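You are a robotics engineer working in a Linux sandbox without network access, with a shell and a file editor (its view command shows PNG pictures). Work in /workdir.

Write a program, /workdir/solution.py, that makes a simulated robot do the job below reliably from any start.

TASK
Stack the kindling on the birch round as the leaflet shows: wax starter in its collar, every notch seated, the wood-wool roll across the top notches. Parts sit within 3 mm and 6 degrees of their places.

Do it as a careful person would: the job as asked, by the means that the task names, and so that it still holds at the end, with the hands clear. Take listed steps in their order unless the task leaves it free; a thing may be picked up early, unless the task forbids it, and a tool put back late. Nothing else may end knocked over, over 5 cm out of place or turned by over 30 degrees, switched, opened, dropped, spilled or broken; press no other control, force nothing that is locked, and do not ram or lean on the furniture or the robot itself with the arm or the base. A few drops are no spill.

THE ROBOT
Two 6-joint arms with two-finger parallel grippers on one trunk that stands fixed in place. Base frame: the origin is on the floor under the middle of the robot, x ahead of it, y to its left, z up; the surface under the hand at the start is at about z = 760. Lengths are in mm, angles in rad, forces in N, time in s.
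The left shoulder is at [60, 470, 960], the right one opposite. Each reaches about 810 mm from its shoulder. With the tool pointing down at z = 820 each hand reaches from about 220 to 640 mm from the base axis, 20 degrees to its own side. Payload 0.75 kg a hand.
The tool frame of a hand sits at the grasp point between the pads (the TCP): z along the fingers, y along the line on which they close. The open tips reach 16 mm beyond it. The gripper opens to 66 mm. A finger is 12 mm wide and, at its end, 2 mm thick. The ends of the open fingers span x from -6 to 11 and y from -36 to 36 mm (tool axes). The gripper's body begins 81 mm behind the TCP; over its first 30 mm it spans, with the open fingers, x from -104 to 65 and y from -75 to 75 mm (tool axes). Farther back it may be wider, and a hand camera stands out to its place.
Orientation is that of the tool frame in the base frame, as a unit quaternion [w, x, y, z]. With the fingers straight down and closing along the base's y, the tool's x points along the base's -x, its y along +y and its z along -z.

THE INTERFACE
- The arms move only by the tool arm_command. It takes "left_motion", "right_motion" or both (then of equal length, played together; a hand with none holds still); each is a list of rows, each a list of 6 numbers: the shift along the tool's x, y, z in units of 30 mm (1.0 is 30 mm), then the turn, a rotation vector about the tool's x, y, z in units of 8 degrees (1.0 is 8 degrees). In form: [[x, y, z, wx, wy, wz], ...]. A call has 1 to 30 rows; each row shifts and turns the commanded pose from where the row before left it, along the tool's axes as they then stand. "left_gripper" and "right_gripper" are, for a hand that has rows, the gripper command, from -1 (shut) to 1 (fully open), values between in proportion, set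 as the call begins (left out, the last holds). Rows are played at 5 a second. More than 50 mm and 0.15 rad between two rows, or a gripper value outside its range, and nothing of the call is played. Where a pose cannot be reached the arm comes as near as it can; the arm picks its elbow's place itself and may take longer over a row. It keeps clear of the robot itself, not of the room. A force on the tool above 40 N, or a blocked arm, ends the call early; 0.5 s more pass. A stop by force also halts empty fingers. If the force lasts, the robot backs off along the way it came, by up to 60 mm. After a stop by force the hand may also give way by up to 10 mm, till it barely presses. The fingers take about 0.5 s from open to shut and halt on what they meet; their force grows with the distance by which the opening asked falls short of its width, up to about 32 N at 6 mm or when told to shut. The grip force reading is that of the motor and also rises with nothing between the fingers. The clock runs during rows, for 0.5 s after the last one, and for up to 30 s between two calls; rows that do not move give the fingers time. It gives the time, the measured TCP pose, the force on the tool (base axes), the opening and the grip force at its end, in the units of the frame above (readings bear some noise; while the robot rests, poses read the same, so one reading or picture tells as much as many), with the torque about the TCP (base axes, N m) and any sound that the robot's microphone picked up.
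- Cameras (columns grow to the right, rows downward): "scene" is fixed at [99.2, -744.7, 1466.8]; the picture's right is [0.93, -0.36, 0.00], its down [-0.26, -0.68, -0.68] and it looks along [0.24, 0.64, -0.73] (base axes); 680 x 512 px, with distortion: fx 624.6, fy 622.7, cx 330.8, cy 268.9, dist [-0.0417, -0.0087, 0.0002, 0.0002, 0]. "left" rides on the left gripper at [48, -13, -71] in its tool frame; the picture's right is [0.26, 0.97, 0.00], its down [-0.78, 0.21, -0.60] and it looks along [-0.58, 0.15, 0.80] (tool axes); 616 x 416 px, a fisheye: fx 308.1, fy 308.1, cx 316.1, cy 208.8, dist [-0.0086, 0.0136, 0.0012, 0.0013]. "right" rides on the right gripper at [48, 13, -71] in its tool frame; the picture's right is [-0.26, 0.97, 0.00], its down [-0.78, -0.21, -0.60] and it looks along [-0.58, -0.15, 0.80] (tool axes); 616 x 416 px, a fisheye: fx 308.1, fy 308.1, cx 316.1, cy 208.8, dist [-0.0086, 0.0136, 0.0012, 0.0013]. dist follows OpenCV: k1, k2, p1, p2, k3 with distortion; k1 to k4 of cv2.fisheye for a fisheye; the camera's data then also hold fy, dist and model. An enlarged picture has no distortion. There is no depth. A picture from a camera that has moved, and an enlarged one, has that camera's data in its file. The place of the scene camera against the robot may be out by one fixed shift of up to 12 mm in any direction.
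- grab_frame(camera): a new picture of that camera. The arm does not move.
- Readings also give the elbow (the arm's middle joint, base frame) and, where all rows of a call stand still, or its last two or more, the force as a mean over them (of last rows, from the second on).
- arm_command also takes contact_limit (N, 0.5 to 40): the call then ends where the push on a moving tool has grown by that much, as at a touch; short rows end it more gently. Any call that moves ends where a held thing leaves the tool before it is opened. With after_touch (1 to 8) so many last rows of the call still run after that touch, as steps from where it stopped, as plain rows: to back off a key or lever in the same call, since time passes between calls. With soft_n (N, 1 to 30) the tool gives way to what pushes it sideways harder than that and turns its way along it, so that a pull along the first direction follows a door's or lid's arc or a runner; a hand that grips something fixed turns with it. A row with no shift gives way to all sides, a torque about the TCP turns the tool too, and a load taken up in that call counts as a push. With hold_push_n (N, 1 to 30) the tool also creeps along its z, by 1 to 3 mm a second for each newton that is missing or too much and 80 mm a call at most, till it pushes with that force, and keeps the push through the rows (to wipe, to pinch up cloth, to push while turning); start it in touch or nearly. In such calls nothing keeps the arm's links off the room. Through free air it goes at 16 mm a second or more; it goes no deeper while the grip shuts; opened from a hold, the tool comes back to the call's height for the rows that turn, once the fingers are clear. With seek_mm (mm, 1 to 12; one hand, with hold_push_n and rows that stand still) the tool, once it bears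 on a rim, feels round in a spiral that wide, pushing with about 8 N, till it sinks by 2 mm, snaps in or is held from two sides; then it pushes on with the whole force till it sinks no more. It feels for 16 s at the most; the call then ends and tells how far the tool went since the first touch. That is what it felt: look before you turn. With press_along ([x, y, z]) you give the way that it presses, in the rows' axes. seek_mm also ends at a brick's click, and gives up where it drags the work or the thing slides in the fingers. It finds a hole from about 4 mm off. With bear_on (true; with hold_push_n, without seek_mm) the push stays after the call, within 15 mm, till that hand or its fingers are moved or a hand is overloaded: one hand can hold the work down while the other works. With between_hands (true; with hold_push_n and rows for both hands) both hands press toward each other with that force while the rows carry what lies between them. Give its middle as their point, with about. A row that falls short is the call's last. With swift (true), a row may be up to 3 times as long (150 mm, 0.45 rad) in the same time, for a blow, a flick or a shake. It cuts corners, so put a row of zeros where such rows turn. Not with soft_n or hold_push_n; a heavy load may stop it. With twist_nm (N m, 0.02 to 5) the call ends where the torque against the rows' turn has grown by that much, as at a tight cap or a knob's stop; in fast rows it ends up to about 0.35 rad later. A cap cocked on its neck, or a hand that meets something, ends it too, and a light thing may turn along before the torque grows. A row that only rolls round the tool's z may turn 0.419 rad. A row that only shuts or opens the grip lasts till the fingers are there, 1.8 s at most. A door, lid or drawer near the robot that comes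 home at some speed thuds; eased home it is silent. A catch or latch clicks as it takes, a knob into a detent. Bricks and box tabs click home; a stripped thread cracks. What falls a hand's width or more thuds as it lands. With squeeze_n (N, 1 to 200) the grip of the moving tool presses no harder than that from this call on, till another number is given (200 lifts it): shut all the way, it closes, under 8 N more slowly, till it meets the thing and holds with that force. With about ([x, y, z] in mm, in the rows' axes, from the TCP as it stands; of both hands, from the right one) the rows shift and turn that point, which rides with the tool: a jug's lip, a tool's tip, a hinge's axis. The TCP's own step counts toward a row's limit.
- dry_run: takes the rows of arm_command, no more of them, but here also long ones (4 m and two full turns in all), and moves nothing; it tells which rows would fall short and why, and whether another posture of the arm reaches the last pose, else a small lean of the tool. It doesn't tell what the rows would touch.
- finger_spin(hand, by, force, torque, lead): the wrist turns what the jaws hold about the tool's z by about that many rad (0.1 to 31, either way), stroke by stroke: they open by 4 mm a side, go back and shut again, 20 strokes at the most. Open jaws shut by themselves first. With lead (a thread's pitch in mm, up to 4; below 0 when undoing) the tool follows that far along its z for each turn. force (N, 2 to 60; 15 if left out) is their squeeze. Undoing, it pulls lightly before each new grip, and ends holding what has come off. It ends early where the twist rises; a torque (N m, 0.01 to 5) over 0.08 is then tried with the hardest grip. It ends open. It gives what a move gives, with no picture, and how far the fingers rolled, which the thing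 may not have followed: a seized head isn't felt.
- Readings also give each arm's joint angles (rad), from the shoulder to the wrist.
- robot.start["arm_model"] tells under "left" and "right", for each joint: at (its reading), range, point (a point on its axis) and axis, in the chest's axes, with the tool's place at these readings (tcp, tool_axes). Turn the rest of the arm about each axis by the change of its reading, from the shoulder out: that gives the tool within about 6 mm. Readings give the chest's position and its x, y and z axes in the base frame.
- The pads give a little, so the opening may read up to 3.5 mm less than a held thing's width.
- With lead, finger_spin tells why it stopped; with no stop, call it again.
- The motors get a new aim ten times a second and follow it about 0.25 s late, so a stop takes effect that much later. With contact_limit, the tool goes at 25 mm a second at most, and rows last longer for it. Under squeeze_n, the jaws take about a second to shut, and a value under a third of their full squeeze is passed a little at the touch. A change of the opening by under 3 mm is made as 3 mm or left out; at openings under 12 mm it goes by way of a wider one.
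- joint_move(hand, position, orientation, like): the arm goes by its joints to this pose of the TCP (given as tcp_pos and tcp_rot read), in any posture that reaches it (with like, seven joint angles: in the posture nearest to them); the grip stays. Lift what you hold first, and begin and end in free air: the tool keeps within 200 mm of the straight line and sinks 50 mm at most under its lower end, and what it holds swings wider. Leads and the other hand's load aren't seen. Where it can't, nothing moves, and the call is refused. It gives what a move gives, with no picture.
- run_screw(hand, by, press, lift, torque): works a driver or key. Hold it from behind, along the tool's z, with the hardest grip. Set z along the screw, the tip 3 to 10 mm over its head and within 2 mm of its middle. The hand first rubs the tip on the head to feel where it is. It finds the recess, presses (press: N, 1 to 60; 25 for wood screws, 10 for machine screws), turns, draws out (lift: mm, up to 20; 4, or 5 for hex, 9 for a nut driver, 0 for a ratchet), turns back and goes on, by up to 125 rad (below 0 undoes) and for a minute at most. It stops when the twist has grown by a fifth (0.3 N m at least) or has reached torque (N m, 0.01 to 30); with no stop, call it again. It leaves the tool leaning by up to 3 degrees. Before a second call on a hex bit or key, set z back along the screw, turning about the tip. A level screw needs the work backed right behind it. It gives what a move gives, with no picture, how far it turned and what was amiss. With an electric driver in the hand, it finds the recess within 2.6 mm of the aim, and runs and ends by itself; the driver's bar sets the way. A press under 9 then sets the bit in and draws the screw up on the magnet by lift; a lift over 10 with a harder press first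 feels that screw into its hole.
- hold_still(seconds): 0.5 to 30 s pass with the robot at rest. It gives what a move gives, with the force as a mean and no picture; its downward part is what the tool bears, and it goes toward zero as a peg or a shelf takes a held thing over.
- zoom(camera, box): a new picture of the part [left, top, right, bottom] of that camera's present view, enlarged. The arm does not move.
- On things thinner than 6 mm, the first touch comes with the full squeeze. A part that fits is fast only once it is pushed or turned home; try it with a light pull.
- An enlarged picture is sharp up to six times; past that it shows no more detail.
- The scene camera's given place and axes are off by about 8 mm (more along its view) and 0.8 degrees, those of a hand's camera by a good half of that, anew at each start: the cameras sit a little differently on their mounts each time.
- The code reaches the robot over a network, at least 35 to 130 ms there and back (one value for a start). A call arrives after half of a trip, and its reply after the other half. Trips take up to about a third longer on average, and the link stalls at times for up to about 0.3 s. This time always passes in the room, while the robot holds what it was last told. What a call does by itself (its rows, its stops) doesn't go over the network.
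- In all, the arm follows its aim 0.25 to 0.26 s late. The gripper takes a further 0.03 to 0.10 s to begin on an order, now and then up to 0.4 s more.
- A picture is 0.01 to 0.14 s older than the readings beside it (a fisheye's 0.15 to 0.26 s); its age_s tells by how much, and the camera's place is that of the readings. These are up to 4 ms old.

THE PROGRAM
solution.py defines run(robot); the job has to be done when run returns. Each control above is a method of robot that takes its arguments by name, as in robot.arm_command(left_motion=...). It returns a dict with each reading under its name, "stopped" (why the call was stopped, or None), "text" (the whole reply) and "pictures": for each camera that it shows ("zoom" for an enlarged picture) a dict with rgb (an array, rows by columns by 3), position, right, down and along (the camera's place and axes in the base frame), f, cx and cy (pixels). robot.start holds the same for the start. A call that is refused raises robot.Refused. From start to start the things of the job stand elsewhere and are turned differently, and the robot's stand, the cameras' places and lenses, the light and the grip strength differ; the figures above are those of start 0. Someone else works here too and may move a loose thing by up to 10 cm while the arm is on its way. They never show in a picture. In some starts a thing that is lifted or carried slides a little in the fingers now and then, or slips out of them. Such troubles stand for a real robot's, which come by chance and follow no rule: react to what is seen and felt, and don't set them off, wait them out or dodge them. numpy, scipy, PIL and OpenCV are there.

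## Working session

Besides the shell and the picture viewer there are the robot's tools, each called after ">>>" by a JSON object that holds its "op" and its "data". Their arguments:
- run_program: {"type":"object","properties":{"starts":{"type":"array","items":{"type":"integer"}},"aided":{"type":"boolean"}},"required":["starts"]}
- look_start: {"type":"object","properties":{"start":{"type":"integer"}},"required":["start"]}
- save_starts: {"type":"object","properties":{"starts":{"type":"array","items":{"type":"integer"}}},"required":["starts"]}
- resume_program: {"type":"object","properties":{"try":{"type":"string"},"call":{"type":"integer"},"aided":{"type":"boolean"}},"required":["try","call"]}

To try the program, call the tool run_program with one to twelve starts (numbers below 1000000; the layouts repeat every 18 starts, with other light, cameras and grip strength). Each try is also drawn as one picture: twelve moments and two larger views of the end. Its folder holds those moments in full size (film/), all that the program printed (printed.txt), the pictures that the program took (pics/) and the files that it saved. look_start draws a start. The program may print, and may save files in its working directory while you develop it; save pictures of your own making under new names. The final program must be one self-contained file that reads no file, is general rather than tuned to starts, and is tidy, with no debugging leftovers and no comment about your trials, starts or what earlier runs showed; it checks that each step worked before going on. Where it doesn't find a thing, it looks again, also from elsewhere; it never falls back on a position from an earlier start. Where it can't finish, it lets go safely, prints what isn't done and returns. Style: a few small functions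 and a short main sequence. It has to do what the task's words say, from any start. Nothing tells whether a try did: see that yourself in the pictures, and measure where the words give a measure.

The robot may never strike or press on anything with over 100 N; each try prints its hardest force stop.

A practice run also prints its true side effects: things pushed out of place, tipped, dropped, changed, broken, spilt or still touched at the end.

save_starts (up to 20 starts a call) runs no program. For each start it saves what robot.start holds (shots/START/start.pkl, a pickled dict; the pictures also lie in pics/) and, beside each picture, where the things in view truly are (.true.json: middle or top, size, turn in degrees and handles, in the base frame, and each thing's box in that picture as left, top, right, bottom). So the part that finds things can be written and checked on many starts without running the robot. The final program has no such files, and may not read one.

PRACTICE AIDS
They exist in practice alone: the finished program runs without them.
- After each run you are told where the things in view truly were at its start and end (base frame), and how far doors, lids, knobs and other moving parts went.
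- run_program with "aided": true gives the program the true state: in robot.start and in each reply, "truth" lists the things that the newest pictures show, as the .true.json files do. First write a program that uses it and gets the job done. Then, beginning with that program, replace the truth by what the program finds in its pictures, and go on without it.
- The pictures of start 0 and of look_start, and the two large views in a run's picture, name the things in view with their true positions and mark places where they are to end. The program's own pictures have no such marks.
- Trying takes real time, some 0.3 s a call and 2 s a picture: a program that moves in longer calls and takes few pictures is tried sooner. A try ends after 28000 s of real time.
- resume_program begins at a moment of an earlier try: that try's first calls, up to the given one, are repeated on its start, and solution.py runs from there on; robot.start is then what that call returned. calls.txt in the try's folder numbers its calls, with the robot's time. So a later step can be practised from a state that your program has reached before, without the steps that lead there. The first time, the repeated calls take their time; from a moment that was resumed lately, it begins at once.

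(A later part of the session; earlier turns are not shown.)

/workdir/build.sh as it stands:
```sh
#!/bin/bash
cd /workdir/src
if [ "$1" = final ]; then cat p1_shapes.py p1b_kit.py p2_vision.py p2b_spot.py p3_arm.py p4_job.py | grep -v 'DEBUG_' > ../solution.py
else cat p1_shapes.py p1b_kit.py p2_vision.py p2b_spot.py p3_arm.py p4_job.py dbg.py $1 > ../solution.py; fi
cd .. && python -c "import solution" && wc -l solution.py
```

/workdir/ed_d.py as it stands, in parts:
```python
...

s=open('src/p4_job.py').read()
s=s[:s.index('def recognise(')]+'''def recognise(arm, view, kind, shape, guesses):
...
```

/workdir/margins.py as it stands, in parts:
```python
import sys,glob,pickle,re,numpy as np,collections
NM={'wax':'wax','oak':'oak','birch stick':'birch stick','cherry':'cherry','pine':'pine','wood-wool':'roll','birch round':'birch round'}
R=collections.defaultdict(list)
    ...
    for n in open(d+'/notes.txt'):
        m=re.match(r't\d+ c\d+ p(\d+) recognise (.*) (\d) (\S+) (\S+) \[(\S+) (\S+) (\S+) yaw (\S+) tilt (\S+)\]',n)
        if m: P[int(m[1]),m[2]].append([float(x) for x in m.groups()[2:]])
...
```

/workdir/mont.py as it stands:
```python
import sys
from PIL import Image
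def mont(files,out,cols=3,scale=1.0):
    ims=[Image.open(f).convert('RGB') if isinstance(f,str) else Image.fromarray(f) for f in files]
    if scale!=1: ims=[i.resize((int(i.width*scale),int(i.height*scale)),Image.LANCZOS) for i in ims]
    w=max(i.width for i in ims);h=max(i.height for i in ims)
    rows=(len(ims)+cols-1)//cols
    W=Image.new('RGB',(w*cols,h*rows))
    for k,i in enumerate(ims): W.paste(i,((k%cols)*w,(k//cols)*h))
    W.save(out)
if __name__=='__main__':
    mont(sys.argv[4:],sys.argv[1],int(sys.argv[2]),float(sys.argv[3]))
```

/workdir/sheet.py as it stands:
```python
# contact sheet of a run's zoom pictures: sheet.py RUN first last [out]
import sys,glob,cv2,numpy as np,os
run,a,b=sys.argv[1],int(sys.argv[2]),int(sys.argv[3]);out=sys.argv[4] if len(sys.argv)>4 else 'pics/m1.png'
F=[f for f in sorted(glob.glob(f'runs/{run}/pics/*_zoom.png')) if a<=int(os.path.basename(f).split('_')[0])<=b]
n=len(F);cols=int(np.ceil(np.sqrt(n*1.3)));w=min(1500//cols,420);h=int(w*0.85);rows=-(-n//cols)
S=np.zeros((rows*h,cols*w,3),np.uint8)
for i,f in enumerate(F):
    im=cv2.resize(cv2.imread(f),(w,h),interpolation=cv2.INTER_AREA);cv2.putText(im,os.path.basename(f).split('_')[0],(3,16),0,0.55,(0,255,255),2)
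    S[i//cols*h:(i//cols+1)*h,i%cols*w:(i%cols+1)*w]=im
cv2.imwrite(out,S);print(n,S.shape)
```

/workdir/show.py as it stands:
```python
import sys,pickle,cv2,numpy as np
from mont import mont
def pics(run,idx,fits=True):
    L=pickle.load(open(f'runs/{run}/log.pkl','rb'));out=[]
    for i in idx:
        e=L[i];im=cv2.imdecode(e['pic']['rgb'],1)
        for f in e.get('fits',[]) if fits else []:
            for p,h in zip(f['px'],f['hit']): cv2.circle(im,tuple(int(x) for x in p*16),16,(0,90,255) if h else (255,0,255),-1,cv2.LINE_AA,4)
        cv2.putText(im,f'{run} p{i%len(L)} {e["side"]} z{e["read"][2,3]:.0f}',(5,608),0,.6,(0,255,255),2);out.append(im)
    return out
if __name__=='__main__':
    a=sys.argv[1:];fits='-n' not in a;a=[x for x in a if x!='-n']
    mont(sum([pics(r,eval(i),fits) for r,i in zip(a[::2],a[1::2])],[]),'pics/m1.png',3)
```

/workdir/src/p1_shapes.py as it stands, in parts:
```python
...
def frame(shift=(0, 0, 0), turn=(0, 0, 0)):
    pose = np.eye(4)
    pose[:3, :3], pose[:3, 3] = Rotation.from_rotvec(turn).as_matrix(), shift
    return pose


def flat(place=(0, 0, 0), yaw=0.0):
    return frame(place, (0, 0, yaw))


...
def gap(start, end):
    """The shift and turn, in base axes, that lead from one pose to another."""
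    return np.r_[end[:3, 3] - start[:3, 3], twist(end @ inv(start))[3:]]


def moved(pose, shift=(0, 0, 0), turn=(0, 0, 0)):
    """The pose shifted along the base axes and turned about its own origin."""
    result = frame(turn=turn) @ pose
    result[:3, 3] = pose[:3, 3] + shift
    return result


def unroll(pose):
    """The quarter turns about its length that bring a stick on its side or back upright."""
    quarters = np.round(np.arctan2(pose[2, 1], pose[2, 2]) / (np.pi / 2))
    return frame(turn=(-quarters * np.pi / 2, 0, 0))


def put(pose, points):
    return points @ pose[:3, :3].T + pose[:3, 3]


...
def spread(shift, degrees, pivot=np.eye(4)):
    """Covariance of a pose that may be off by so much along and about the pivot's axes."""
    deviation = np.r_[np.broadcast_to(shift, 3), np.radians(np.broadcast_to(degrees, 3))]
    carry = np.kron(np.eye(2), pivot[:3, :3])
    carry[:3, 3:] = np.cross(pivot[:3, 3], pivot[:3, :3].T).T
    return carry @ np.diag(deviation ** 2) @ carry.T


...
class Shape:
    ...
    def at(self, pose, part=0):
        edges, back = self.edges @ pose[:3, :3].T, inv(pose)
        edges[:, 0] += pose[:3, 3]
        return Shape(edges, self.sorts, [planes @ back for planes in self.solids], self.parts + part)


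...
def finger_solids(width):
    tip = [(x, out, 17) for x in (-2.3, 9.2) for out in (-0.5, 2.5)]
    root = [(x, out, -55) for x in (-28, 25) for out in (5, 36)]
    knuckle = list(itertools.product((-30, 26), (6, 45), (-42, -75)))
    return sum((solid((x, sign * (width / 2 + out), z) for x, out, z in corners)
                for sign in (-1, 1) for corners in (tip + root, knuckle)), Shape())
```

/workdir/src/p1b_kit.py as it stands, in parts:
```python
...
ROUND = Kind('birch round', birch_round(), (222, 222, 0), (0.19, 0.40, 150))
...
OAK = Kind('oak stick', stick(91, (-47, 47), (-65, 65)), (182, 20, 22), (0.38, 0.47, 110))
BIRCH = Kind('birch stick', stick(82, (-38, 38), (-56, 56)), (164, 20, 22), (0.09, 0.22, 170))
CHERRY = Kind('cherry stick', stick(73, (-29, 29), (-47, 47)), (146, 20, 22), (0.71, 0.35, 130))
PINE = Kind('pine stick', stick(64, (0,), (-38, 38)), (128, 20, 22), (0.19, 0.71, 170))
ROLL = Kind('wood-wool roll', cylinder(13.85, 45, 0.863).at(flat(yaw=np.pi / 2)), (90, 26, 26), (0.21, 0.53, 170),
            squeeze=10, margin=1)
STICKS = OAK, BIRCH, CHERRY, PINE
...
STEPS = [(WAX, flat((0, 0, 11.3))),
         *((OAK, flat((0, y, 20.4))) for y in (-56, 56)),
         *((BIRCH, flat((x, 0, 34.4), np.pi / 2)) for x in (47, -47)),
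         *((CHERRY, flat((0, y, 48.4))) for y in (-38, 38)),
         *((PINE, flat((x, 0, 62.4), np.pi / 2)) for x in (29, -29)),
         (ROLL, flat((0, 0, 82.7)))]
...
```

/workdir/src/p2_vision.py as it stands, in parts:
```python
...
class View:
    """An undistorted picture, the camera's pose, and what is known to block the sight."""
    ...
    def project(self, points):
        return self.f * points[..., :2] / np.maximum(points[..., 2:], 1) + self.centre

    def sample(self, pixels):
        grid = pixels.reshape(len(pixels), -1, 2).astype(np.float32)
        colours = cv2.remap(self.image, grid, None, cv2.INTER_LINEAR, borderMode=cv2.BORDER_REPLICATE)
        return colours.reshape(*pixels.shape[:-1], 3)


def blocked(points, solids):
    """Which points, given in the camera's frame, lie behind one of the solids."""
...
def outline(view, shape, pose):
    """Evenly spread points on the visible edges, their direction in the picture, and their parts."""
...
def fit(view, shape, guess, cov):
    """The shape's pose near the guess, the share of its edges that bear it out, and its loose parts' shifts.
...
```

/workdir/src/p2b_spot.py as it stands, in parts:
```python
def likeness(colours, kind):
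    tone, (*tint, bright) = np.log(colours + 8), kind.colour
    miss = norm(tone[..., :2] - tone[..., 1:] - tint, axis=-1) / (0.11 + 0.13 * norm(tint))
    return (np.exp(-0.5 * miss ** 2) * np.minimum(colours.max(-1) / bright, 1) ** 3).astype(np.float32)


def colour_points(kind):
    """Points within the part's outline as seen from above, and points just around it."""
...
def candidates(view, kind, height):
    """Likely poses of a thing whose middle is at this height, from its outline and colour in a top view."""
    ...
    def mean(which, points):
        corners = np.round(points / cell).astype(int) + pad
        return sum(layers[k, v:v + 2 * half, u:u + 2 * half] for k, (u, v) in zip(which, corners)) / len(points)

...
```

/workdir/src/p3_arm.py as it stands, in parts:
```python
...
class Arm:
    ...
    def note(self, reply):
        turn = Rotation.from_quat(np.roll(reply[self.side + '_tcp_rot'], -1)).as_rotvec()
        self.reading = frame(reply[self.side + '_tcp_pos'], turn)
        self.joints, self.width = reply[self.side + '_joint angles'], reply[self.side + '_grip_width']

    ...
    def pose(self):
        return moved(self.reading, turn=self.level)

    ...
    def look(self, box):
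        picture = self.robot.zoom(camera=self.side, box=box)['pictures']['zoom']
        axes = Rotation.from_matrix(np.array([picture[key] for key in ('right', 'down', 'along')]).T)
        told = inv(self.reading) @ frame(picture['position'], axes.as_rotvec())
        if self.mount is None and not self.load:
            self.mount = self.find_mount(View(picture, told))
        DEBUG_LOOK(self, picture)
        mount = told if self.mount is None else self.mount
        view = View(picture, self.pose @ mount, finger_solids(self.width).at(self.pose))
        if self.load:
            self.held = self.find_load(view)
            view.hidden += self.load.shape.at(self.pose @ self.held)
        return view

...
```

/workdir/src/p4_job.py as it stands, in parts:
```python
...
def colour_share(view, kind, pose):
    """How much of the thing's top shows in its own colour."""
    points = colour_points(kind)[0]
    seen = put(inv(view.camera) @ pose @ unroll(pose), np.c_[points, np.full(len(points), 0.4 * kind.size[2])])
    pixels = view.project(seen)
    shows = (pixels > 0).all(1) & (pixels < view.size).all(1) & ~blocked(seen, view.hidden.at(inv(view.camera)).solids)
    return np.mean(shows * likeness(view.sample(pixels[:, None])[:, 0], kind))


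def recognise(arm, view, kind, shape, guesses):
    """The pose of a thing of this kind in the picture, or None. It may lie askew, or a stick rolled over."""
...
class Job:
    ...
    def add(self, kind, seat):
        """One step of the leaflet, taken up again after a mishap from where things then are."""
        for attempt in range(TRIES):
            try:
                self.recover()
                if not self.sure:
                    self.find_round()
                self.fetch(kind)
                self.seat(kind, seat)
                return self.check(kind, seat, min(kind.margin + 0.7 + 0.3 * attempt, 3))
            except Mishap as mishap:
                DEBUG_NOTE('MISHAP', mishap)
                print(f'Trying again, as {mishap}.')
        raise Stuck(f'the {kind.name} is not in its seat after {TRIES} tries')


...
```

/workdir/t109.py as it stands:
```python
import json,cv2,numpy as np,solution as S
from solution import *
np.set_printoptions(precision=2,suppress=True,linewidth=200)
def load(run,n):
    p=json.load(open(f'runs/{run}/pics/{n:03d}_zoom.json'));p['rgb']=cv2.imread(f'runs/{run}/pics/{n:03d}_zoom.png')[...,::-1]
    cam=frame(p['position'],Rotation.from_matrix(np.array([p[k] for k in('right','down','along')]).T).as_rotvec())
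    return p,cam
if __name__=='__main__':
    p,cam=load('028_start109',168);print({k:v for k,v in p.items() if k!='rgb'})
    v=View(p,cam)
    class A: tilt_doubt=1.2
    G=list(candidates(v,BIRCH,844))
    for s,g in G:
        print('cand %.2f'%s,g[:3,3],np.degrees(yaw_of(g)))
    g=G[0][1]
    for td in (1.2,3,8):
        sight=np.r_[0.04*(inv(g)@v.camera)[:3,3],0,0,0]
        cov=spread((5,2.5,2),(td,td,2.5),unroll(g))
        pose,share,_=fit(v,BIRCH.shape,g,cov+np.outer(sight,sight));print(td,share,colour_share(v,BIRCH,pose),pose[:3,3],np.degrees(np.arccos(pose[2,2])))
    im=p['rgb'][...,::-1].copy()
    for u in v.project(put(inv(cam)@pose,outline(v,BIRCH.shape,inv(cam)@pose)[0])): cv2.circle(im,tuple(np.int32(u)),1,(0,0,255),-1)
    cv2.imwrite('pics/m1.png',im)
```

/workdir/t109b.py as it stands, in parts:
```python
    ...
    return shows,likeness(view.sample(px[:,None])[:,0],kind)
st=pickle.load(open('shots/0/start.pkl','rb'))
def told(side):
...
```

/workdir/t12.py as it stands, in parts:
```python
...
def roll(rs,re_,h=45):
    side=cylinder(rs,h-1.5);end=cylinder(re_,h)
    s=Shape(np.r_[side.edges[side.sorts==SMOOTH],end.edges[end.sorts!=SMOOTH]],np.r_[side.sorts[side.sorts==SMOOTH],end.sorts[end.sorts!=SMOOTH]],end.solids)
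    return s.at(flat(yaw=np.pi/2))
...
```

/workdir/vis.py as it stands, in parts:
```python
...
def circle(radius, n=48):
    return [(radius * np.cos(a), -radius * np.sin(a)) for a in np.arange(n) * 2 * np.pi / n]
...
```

View /workdir/pics/m1.png

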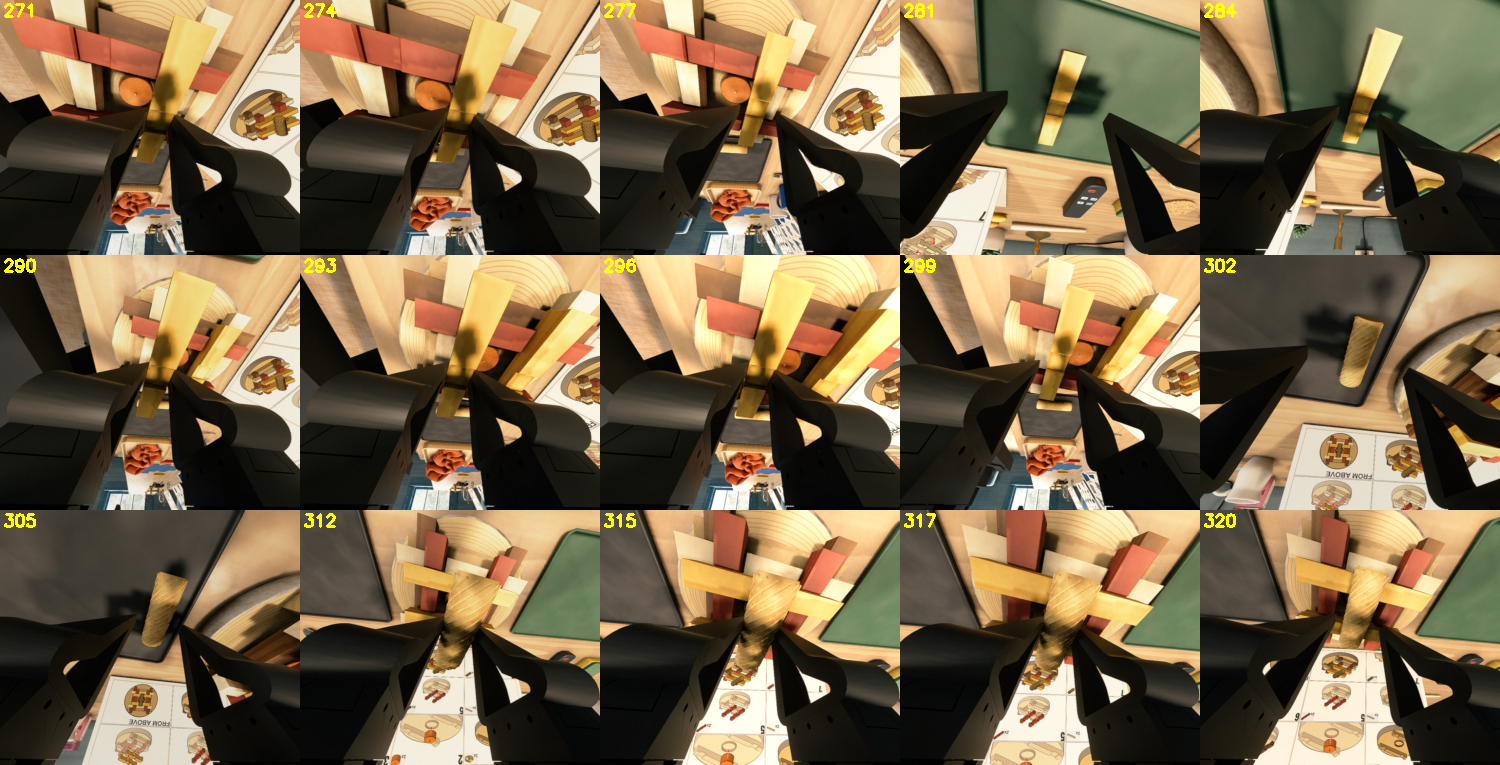

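```bash
cd /workdir && cat > t113.py <<'E'
from t109 import *
import pickle,sys
st=pickle.load(open('shots/0/start.pkl','rb'))
def told(side):
    p=st['pictures'][side];c=frame(p['position'],Rotation.from_matrix(np.array([p[k] for k in('right','down','along')]).T).as_rotvec())
    return inv(frame(st[side+'_tcp_pos'],Rotation.from_quat(np.roll(st[side+'_tcp_rot'],-1)).as_rotvec()))@c
stack=sum((k.shape.at(s,i) for i,(k,s) in enumerate(STEPS[:9],1)),ROUND.shape);seat=STEPS[9][1]
def study(run,n,side,R,w):
    p,cam=load(run,n);hand=cam@inv(told(side));fg=finger_solids(w).at(hand);v=View(p,cam,fg)
    base=flat((R[0],R[1],790.6),np.radians(R[2]+90));v.hidden=fg+ROLL.shape.at(base@seat)
    for s,d in((6,3),(2,1),(1.5,.6)):
        base,share,sh=fit(v,stack,base,spread(s,d,inv(base)@hand));v.hidden=fg+ROLL.shape.at(base@seat)
    pts=[put(base,outline(v,stack,inv(cam)@base)[0])]
    v.hidden=fg+stack.at(base)
    free,s1,_=fit(v,ROLL.shape,base@seat,spread(1.5,1.5));seated,s2,_=fit(v,ROLL.shape,base@seat,spread((1.5,1.5,.03),(.03,.03,1.5)))
    wide,s3,_=fit(v,ROLL.shape,base@seat,spread((3,3,.03),(.03,.03,1.5)))
    print(run,n,'stack %.2f'%share,sh[-2:].ravel(),*[f'| {s:.2f} {gap(seat,inv(base)@q)[:3]}' for q,s in((free,s1),(seated,s2),(wide,s3))])
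    pts.append(put(seated,outline(v,ROLL.shape,inv(cam)@seated)[0]))
    im=cv2.resize(p['rgb'][...,::-1].copy(),None,fx=2,fy=2,interpolation=cv2.INTER_CUBIC)
    for P,c in zip(pts,((255,0,0),(0,0,255))):
        for u in v.project(put(inv(cam),P)): cv2.circle(im,tuple(np.int32((u*2+.5)*16)),20,c,-1,cv2.LINE_AA,4)
    return im[100:800,350:1050]
if __name__=='__main__':
    cv2.imwrite('pics/m1.png',np.hstack([study('031_start113',317,'left',(390,223,-97),26),study('031_start113',320,'left',(390,223,-97),42)]))
E
python t113.py; python - <<'E'
import glob,pickle,re,numpy as np
np.set_printoptions(precision=1,suppress=True,linewidth=200)
for d in sorted(glob.glob('/workdir/runs/01[3-9]*/notes.txt')+glob.glob('/workdir/runs/0[23]*/notes.txt')):
    L=None
    for l in open(d):
        m=re.match(r't\d+ c\d+ p(\d+) check wood-wool roll (\S+) \[(.*)\] (\S+)',l)
        if m:
            L=L or pickle.load(open(d[:-9]+'log.pkl','rb'));T=L[int(m[1])]['truth']
            if not T: continue
            R=[t for t in T if 'round' in t['name']];W=[t for t in T if 'wool' in t['name']]
            if not(R and W): continue
            R,W=R[0],W[0];a=np.radians(R['yaw']+90);M=np.array([[np.cos(a),np.sin(a)],[-np.sin(a),np.cos(a)]])
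            print(d[14:-10],m[2],'meas',np.array(m[3].split(),float)[:2],m[4],'true',M@(np.array(W['centre'][:2])-R['centre'][:2]),W['centre'][2])
E
```

```text
031_start113 317 stack 0.85 [ 0.59  0.55 -0.09  0.34] | 0.88 [-0.31  0.39  1.4 ] | 0.77 [-0.31  0.84  0.  ] | 0.78 [-0.31  0.85  0.  ]
031_start113 320 stack 0.83 [ 0.59  0.29 -0.47  0.54] | 0.91 [-0.64 -1.22  0.57] | 0.83 [-0.72 -1.19  0.  ] | 0.85 [-0.73 -1.21  0.  ]
017_start0 0.96 meas [-0.4  0.1] 0.54 true [0. 0.] 873.0
018_start10 0.94 meas [-0.6 -0.4] 0.59 true [0. 0.] 873.0
018_start26 0.97 meas [ 0.1 -0.9] 0.71 true [ 0. -1.] 873.0
018_start27 0.98 meas [ 0.1 -0.9] 0.67 true [ 0. -1.] 874.0
018_start30 0.93 meas [ 0.4 -0.4] 0.73 true [-0. -1.] 873.0
018_start34 0.91 meas [-0.1 -1.2] 0.92 true [-0.9 -3. ] 873.0
018_start35 0.93 meas [ 0.4 -1. ] 0.38 true [-0.1 -1. ] 873.0
020_start23 0.94 meas [-0.5 -0.3] 0.84 true [ 0.1 -1. ] 874.0
022_start20 0.91 meas [ 1.5 -0.1] 1.24 true [-0.1 -1. ] 873.0
023_start19 0.92 meas [0.4 0.1] 0.78 true [-0.  1.] 873.0
029_start109 0.90 meas [ 1.  -0.5] 0.92 true [0. 0.] 873.0
030_start109 0.85 meas [ 0.1 -0. ] 0.92 true [-1. -0.] 873.0
```

View /workdir/pics/m1.png

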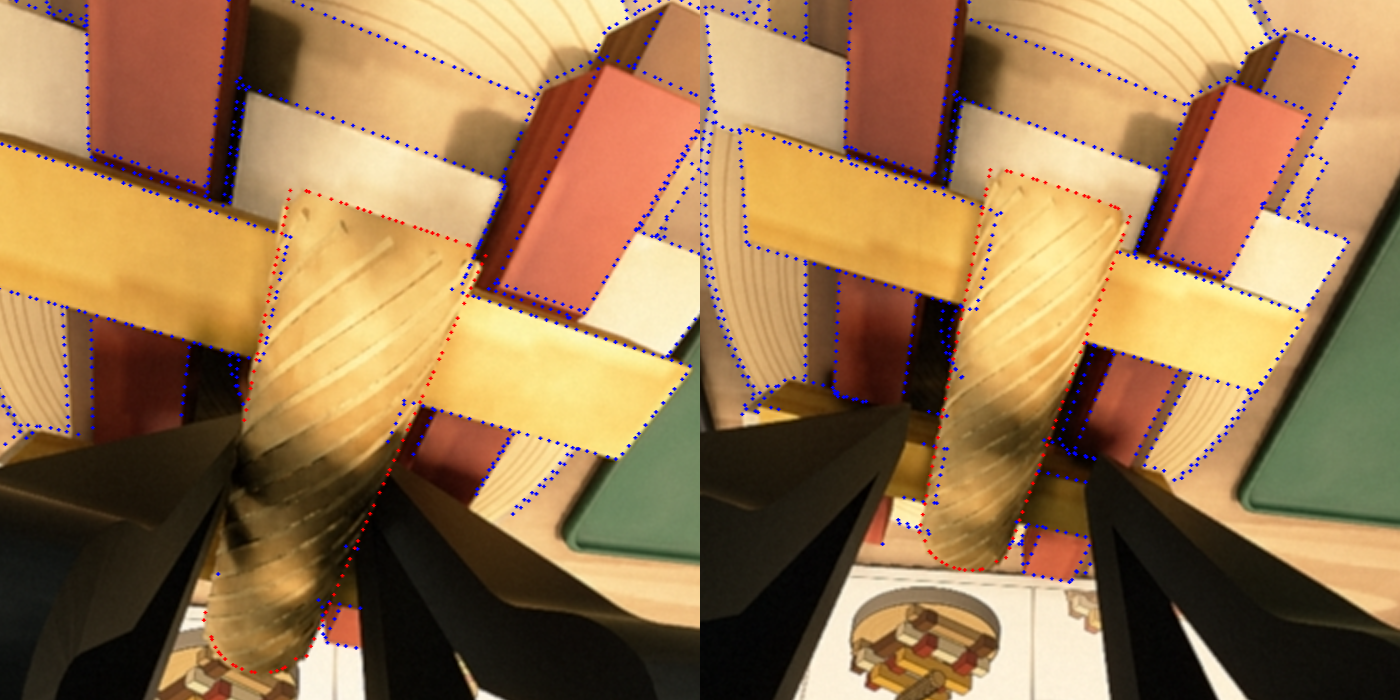

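```bash
cd /workdir && python - <<'E'
import glob,pickle,re,numpy as np
np.set_printoptions(precision=1,suppress=True,linewidth=200)
for d in sorted(glob.glob('/workdir/runs/01[3-9]*/notes.txt')+glob.glob('/workdir/runs/0[23]*/notes.txt')):
    land=None
    for l in open(d):
        m=re.match(r't\d+ c\d+ p(\d+) landed (\d) \[(.*?)\] \[(.*?)\] \[(.*?)\]',l)
        if m: land=np.array(m[3].split(),float).reshape(2,3);sh=np.array(m[5].split(),float).reshape(-1,2)
        m=re.match(r't\d+ c\d+ p(\d+) check wood-wool roll (\S+) \[(.*)\] (\S+)',l)
        if m and land is not None:
            L=pickle.load(open(d[:-9]+'log.pkl','rb'));e=L[int(m[1])];T=e['truth'];s=''
            if T:
                R=[t for t in T if 'round' in t['name']];W=[t for t in T if 'wool' in t['name']];P=[t['centre'][:2] for t in T if 'pine' in t['name']]
                if R and W:
                    R,W=R[0],W[0];a=np.radians(R['yaw']+90);M=np.array([[np.cos(a),np.sin(a)],[-np.sin(a),np.cos(a)]])
                    s=f"true {M@(np.array(W['centre'][:2])-R['centre'][:2])} pine {M@(np.mean(P,0)-R['centre'][:2])}"
            print(d[14:-10],e['side'][0],'landed y',land[:,1],'z',land[:,2],'after',np.array(m[3].split(),float)[:2],'top',sh[-2:].mean(0),'w %.1f'%L[int(m[1])-1]['width'],s)
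E
python - <<'E'
import json,glob
for f in sorted(glob.glob('/workdir/shots/0/pics/*.true.json'))[:3]:
    for t in json.load(open(f)):
        if isinstance(t,dict) and 'wool' in t.get('name',''): print(t)
E
```

```text
017_start0 r landed y [ 0.1 -0.1] z [0.1 0.3] after [-0.4  0.1] top [1.  0.2] w 26.5 true [0. 0.] pine [1.  0.1]
018_start10 r landed y [-0.  -0.1] z [0.6 0.5] after [-0.6 -0.4] top [0.3 0.7] w 26.5 true [0. 0.] pine [0.5 1. ]
018_start26 l landed y [-0.3 -0.9] z [-1.6  0.7] after [ 0.1 -0.9] top [ 1.  -0.1] w 26.5 true [ 0. -1.] pine [1.5 0. ]
018_start27 l landed y [-0.5 -0.4] z [0.5 0.1] after [ 0.1 -0.9] top [-0.2  0.6] w 26.4 true [ 0. -1.] pine [0.  0.5]
018_start30 l landed y [-0.3 -0.7] z [0.6 0.5] after [ 0.4 -0.4] top [ 0.7 -0.4] w 26.5 true [-0. -1.] pine [-0. -1.]
018_start34 l landed y [-1.2 -1. ] z [1.  0.7] after [-0.1 -1.2] top [0.9 0.1] w 26.6 true [-0.9 -3. ] pine [ 0.6 -1.5]
018_start35 l landed y [-1.  -1.2] z [0.5 0.4] after [ 0.4 -1. ] top [1.  0.3] w 26.5 true [-0.1 -1. ] pine [ 0.5 -0.1]
020_start23 l landed y [-0.1 -0.2] z [0.4 0.8] after [-0.5 -0.3] top [0.9 0.9] w 26.6 true [ 0.1 -1. ] pine [1.4 1.2]
022_start20 l landed y [0.5 0.1] z [0.9 0.4] after [ 1.5 -0.1] top [0.8 0.2] w 26.4 true [-0.1 -1. ] pine [-0.1 -1. ]
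023_start19 l landed y [0.8 0.6] z [1.  0.9] after [0.4 0.1] top [ 1.1 -0.3] w 26.5 true [-0.  1.] pine [0. 0.]
029_start109 l landed y [0.3 0.4] z [1. 1.] after [ 1.  -0.5] top [ 0.9 -0.2] w 26.5 true [0. 0.] pine [-0.5 -0. ]
030_start109 l landed y [-0.  -0.1] z [1. 1.] after [ 0.1 -0. ] top [0.6 0.8] w 26.5 true [-1. -0.] pine [-0.5  1. ]
```

View /workdir/pics/m2.png

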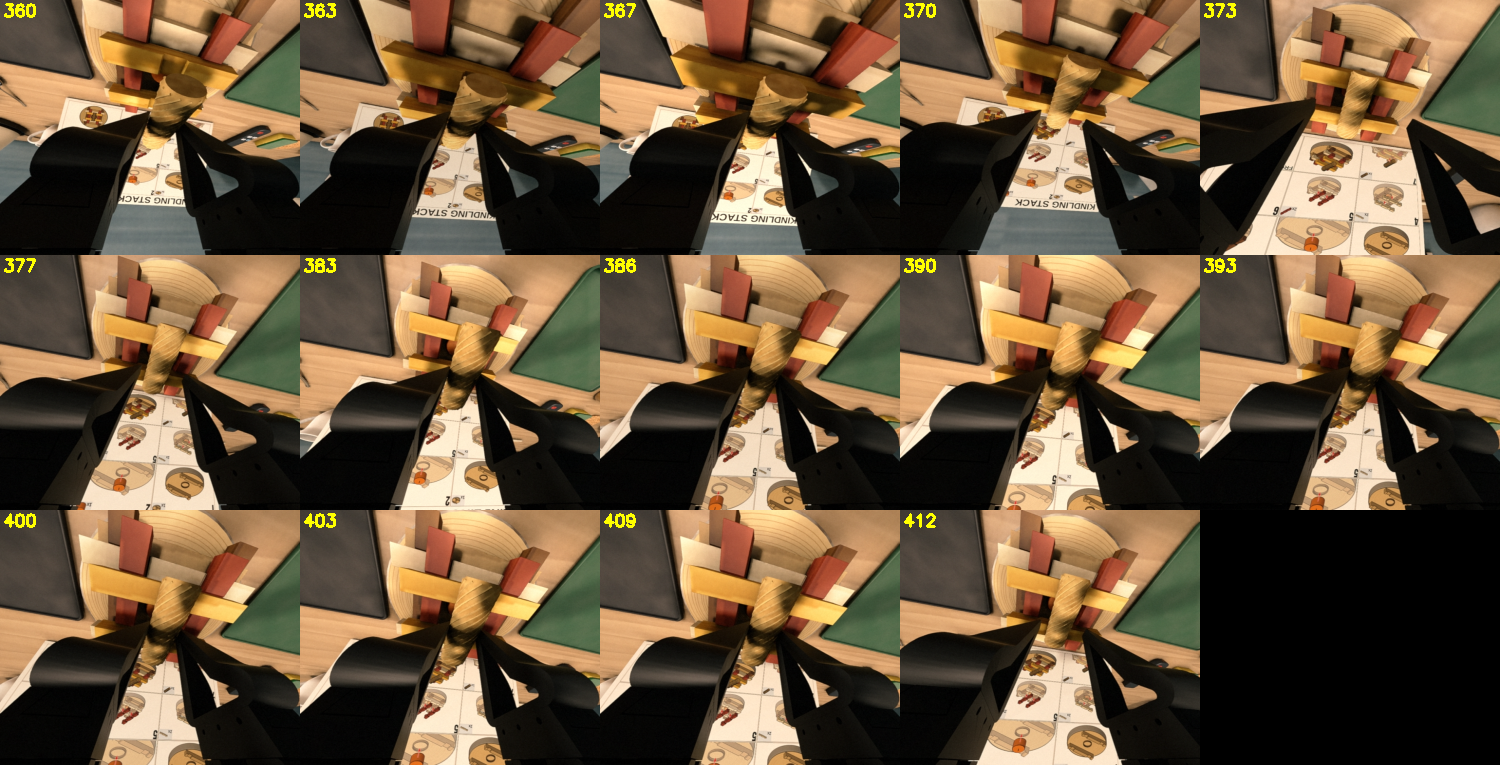

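```bash
cd /workdir && for r in 031_start114 031_start117; do awk '{printf "%s", ($4=="zoom"?"Z":".")} END {print ""}' runs/$r/calls.txt; done; python sheet.py 031_start114 40 250 pics/m1.png
```

```text
...Z.Z.Z..Z.Z.Z..Z.Z..Z.....Z..Z....Z..Z..Z..Z.....Z.......Z..Z.....Z..Z.......Z..Z...Z.Z.Z..Z.......Z..Z.....Z.......Z.Z...Z.Z..Z..Z.....Z..Z.......Z..Z..Z.Z...Z..Z.....Z..Z..Z..Z..Z.Z..Z.Z..Z.Z..Z.Z.Z.Z.Z..Z.Z.Z..Z..Z.....Z..Z.Z..Z..Z..Z.....Z..Z.....Z..Z..Z..Z.....Z..Z.......Z..Z..Z..Z.....Z..Z..Z..Z..Z..Z.....Z.......Z..Z.....Z..Z.....Z..Z..Z..Z.....Z..Z.Z..Z.Z..Z.
...Z.Z.Z..Z.Z.Z..Z.Z..Z.....Z..Z....Z..Z..Z..Z.....Z..Z...Z..Z..Z..Z.....Z.......Z..Z.....Z..Z.....Z..Z..Z..Z......Z..Z.....Z..Z...Z..Z...Z..Z.....Z.......Z..Z.....Z..Z.......Z..Z..Z..Z.....Z..Z.......Z..Z...Z..Z.....Z.......Z..Z.....Z..Z..Z..Z..Z..Z.....Z..Z...Z..Z...Z..Z.....Z.......Z..Z.....Z..Z.Z..Z..Z..Z.....Z..Z...Z..Z..Z..Z.....Z..Z...Z..Z.....Z..Z.....Z..Z.
50 (846, 1494, 3)
```

View /workdir/pics/m1.png

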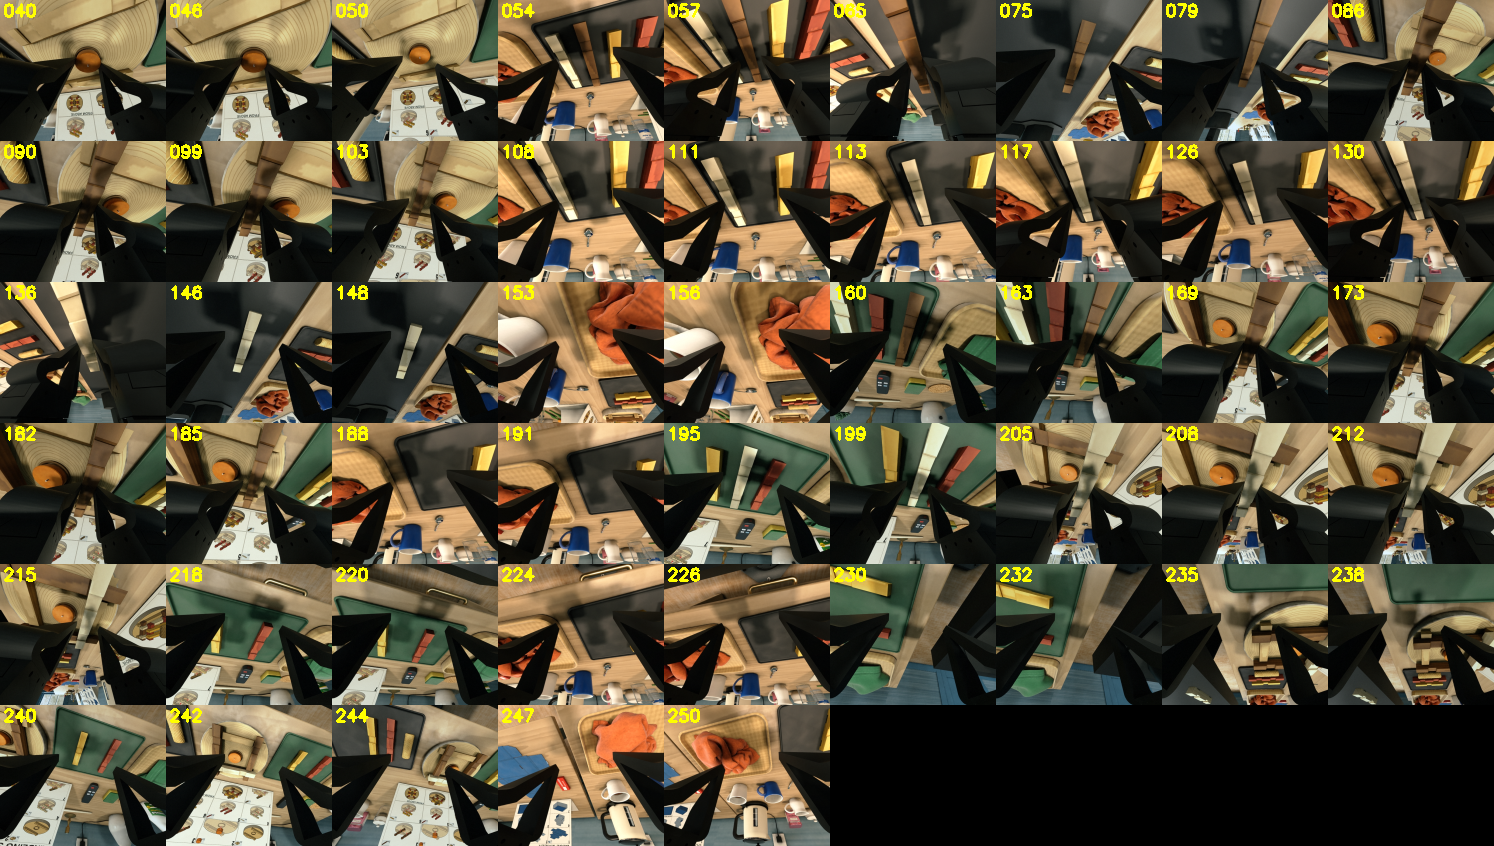

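```bash
cd /workdir && cat > tcol.py <<'E'
from t113 import *
import glob,re,collections
KS={'oak':OAK,'birch stick':BIRCH,'cherry':CHERRY,'pine':PINE}
def shares(view,kind,pose):
    pts=colour_points(kind)[0];seen=put(inv(view.camera)@pose@unroll(pose),np.c_[pts,np.full(len(pts),0.4*kind.size[2])]);px=view.project(seen)
    shows=(px>0).all(1)&(px<view.size).all(1)&~blocked(seen,view.hidden.at(inv(view.camera)).solids);c=view.sample(px[:,None])[:,0]
    return np.array([np.mean(shows*likeness(c,k)) for k in STICKS])
class V(View):
    def __init__(s,picture,camera,hidden):
        s.image=cv2.GaussianBlur(picture['rgb'].astype(np.float32),(0,0),.7);s.f,s.centre=picture['f'],np.array([picture['cx'],picture['cy']]);s.size=np.array(s.image.shape[1::-1]);s.camera,s.hidden=camera,hidden
R=collections.defaultdict(list)
for d in sorted(glob.glob('runs/01[3-9]*/notes.txt')+glob.glob('runs/0[23]*/notes.txt')):
    L=pickle.load(open(d[:-9]+'log.pkl','rb'));best={}
    for l in open(d):
        m=re.match(r't\d+ c\d+ p(\d+) recognise (.*) (\d) (\S+) (\S+) \[(\S+) (\S+) (\S+) yaw (\S+) tilt (\S+)\]',l)
        if m and 'stick' in m[2]:
            v=[float(x) for x in m.groups()[2:]];r=v[1]+.3*min(v[2],.5)-.05*(v[0]+(v[7]>45))
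            if v[2]>.1 and r>best.get(int(m[1]),(0.78,))[0]: best[int(m[1])]=(r,m[2],np.array(v[3:6]))
    for p,(r,name,xyz) in best.items():
        e=L[p]
        if not e['truth'] or e['mount'] is None: continue
        key=[k for k in KS if name.startswith(k)][0];kind=KS[key];f=min(e['fits'],key=lambda f:norm(f['pose'][:3,3]-xyz))
        hand=moved(e['read'],turn=e['level']);v=V({**e['pic'],'rgb':cv2.imdecode(e['pic']['rgb'],1)},hand@e['mount'],finger_solids(e['width']).at(hand))
        T=[t for t in e['truth'] if key in t['name'] and t.get('centre')];t=min(T,key=lambda t:norm(t['centre'][:2]-xyz[:2])) if T else None
        s=shares(v,kind,f['pose']);i=STICKS.index(kind)
        R[key,bool(t and norm(t['centre'][:2]-xyz[:2])<25)].append((round(s[i]/np.delete(s,i).max(),2),round(s[i],2),round(r,2),int(xyz[2]-t['centre'][2]) if t else 0,d[5:-10],p))
for k,W in sorted(R.items()):
    print(k,len(W),'dz',np.percentile([w[3] for w in W],[0,2,50,98,100]))
    for w in sorted(W)[:4]: print('    ',*w)
for n in (108,111,113,126):
    p,cam=load('031_start114',n);hand=cam@inv(told('right'));v=View(p,cam,finger_solids(66).at(hand));out=[];kind=OAK
    for askew,(s,g),roll in itertools.product((0,1),list(candidates(v,kind,776)),np.pi/2*np.arange(4)):
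        g=g@frame(turn=(roll,0,0));sight=np.r_[(0.04+0.06*askew)*(inv(g)@v.camera)[:3,3],0,0,0]
        cov=spread((5,2.5,2),(1.2+7*askew,1.2+5*askew,2.5+askew),unroll(g));pose,share,_=fit(v,kind.shape,g,cov+np.outer(sight,sight));c=colour_share(v,kind,pose)
        if c>0.1: out.append((share+0.3*min(c,.5)-0.05*(askew+(roll>0)),share,*pose[:3,3],*shares(v,kind,pose)))
    print(n,np.array(max(out)))
E
OMP_NUM_THREADS=1 python tcol.py
```

```text
('birch stick', True) 64 dz [-7.   -3.74  0.    4.74  6.  ]
     1.8 0.57 1.15 0 020_start23 35
     2.25 0.6 1.01 2 022_start20 38
     2.35 0.64 1.08 2 022_start20 40
     2.45 0.56 1.04 1 020_start23 41
('cherry', False) 4 dz [-5.   -5.   -3.5  -1.06 -1.  ]
     7.6 0.44 0.83 -5 020_start20 105
     7.66 0.44 0.82 -2 020_start20 92
     7.87 0.44 0.8 -5 020_start20 82
     10.27 0.57 0.81 -1 020_start20 127
('cherry', True) 105 dz [-14.    -6.76   0.     3.92   9.  ]
     2.69 0.7 1.11 2 019_start21 85
     2.79 0.56 1.05 1 019_start21 94
     2.9 0.77 1.11 3 019_start21 88
     3.34 0.72 1.13 -1 017_start0 52
('oak', False) 6 dz [749.  750.5 770.5 782.6 783. ]
     2.49 0.9 0.8 783 020_start32 55
     2.68 0.54 0.79 779 020_start32 42
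     3.21 0.51 0.81 749 020_start32 157
     4.53 0.51 0.85 764 020_start32 112
('oak', True) 69 dz [-5. -5.  0.  3.  4.]
     2.89 0.59 1.11 2 019_start29 39
     3.03 0.75 1.01 3 023_start19 18
     3.17 0.68 1.13 0 021_start0 4
     3.57 0.66 1.14 -1 017_start0 16
('pine', True) 89 dz [-3. -1.  0.  4.  5.]
     2.92 0.6 1.09 0 018_start30 67
     2.94 0.61 1.12 0 024_start19 49
     3.02 0.58 1.13 1 022_start20 80
     3.08 0.69 1.14 2 019_start21 229
108 [   0.76    0.71  319.29 -187.21  803.35    0.31    0.08    0.04    0.1 ]
111 [   0.86    0.78  369.92 -167.91  775.61    0.26    0.64    0.02    0.1 ]
113 [   0.84    0.75  371.35 -168.2   776.34    0.29    0.61    0.03    0.1 ]
126 [   0.83    0.73  376.64 -167.71  775.56    0.31    0.6     0.03    0.1 ]
```

```bash
cd /workdir && python - <<'E'
def sub(p,a,b):
    s=open(p).read();assert s.count(a)==1,(p,a,s.count(a));open(p,'w').write(s.replace(a,b))
J='src/p4_job.py'
sub(J,'''    """How much of the thing's top shows in its own colour."""
''','''    """How much of the thing's top shows in its own colour; nothing for a stick that looks more like another wood."""
''')
sub(J,'''    return np.mean(shows * likeness(view.sample(pixels[:, None])[:, 0], kind))
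''','''    colours = view.sample(pixels[:, None])[:, 0]
    own, *woods = (np.mean(shows * likeness(colours, like)) for like in (kind, *STICKS))
    return 0 if kind in STICKS and own < max(woods) else own
''')
sub(J,'min(kind.margin + 0.7 + 0.3 * attempt, 3)','min(1.4 * kind.margin + 0.2 * attempt, 3)')
sub('src/p1b_kit.py','squeeze=10, margin=1)','squeeze=10, margin=0.85)')
E
./build.sh final; awk 'length>120' solution.py; diff final_v3.py solution.py; OMP_NUM_THREADS=1 python - <<'E'
from t113 import *
class A: tilt_doubt=1.2
for n in (111,113,126):
    p,cam=load('031_start114',n);v=View(p,cam,finger_solids(66).at(cam@inv(told('right'))))
    for k in (OAK,BIRCH):
        f=recognise(A,v,k,k.shape,list(candidates(v,k,776)));print(n,k.name,None if f is None else f[:3,3])
E
grep -H "recognise wood-wool" runs/0[12]*/notes.txt | awk '{s=$8+0.3*($9>0.5?0.5:$9); if (s>0.8) print}' | sed 's/runs.//; s/.notes.txt//' | awk '$8<0.9' | cut -c1-130 | head
```

```text
980 solution.py
205c205
<             squeeze=10, margin=1)
---
>             squeeze=10, margin=0.85)
629c629
<     """How much of the thing's top shows in its own colour."""
---
>     """How much of the thing's top shows in its own colour; nothing for a stick that looks more like another wood."""
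634c634,636
<     return np.mean(shows * likeness(view.sample(pixels[:, None])[:, 0], kind))
---
>     colours = view.sample(pixels[:, None])[:, 0]
>     own, *woods = (np.mean(shows * likeness(colours, like)) for like in (kind, *STICKS))
>     return 0 if kind in STICKS and own < max(woods) else own
956c958
<                 return self.check(kind, seat, min(kind.margin + 0.7 + 0.3 * attempt, 3))
---
>                 return self.check(kind, seat, min(1.4 * kind.margin + 0.2 * attempt, 3))
111 oak stick None
111 birch stick [ 360.78 -168.66  774.79]
113 oak stick None
113 birch stick [ 362.04 -168.82  773.79]
126 oak stick None
126 birch stick [ 367.65 -168.22  774.43]
011_start13:t494 c302 p85 recognise wood-wool roll 1.12 0.84 0.51 [369 50 778 yaw 3 tilt 0.2]
011_start3:t568 c339 p98 recognise wood-wool roll 1.20 0.83 0.76 [467 -50 778 yaw 2 tilt 0.6]
011_start3:t600 c356 p101 recognise wood-wool roll 1.23 0.82 0.67 [121 -6 847 yaw -89 tilt 0.6]
020_start23:t636 c417 p92 recognise wood-wool roll 0 0.82 0.41 [427 181 878 yaw -90 tilt 0.1]
```

```bash
cd /workdir && grep -n " p9[1-4] " runs/020_start23/notes.txt | grep -v "recognise.* 0\.[0-5]. " | cut -c1-150 | head -20; python - <<'E'
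import pickle
L=pickle.load(open('/workdir/runs/020_start23/log.pkl','rb'))
print([(t['name'],t['centre'],t['yaw']) for t in L[92]['truth'] if 'wool' in t['name'] or 'pine' in t['name'] or 'round' in t['name']])
E
python show.py 020_start23 "[92,93]" -n
```

```text
283:t622 c407 p91 track 0.90 [1.1 2.5 0.3 0.3 -0.1 0.0]
284:t625 c409 p91 grasp error [0.8 0.3 0.4 -0.0 0.1 0.2]
285:t629 c411 p91 width 26.60
286:t629 c414 p91 INJECT drop row 4 [387.9 220.3 934.5]
287:t633 c414 p91 MOVE INJECTED drop [] [388 220 934 yaw 169 tilt 179.1]
288:t633 c414 p91 MISHAP the left arm INJECTED drop
291:t640 c419 p93 recognise wood-wool roll 0 0.91 0.83 [384 222 874 yaw -12 tilt 0.3]
292:t644 c421 p94 recognise wood-wool roll 0 0.94 0.61 [383 219 874 yaw -12 tilt 0.2]
[('birch round', [390.0, 222.0, 784.0], -97.0), ('notched pine stick', [362.0, 227.0, 853.0], -98.0), ('notched pine stick', [420.0, 218.0, 853.0], 82.0), ('wood-wool roll', [386.0, 225.0, 874.0], 81.0)]
```

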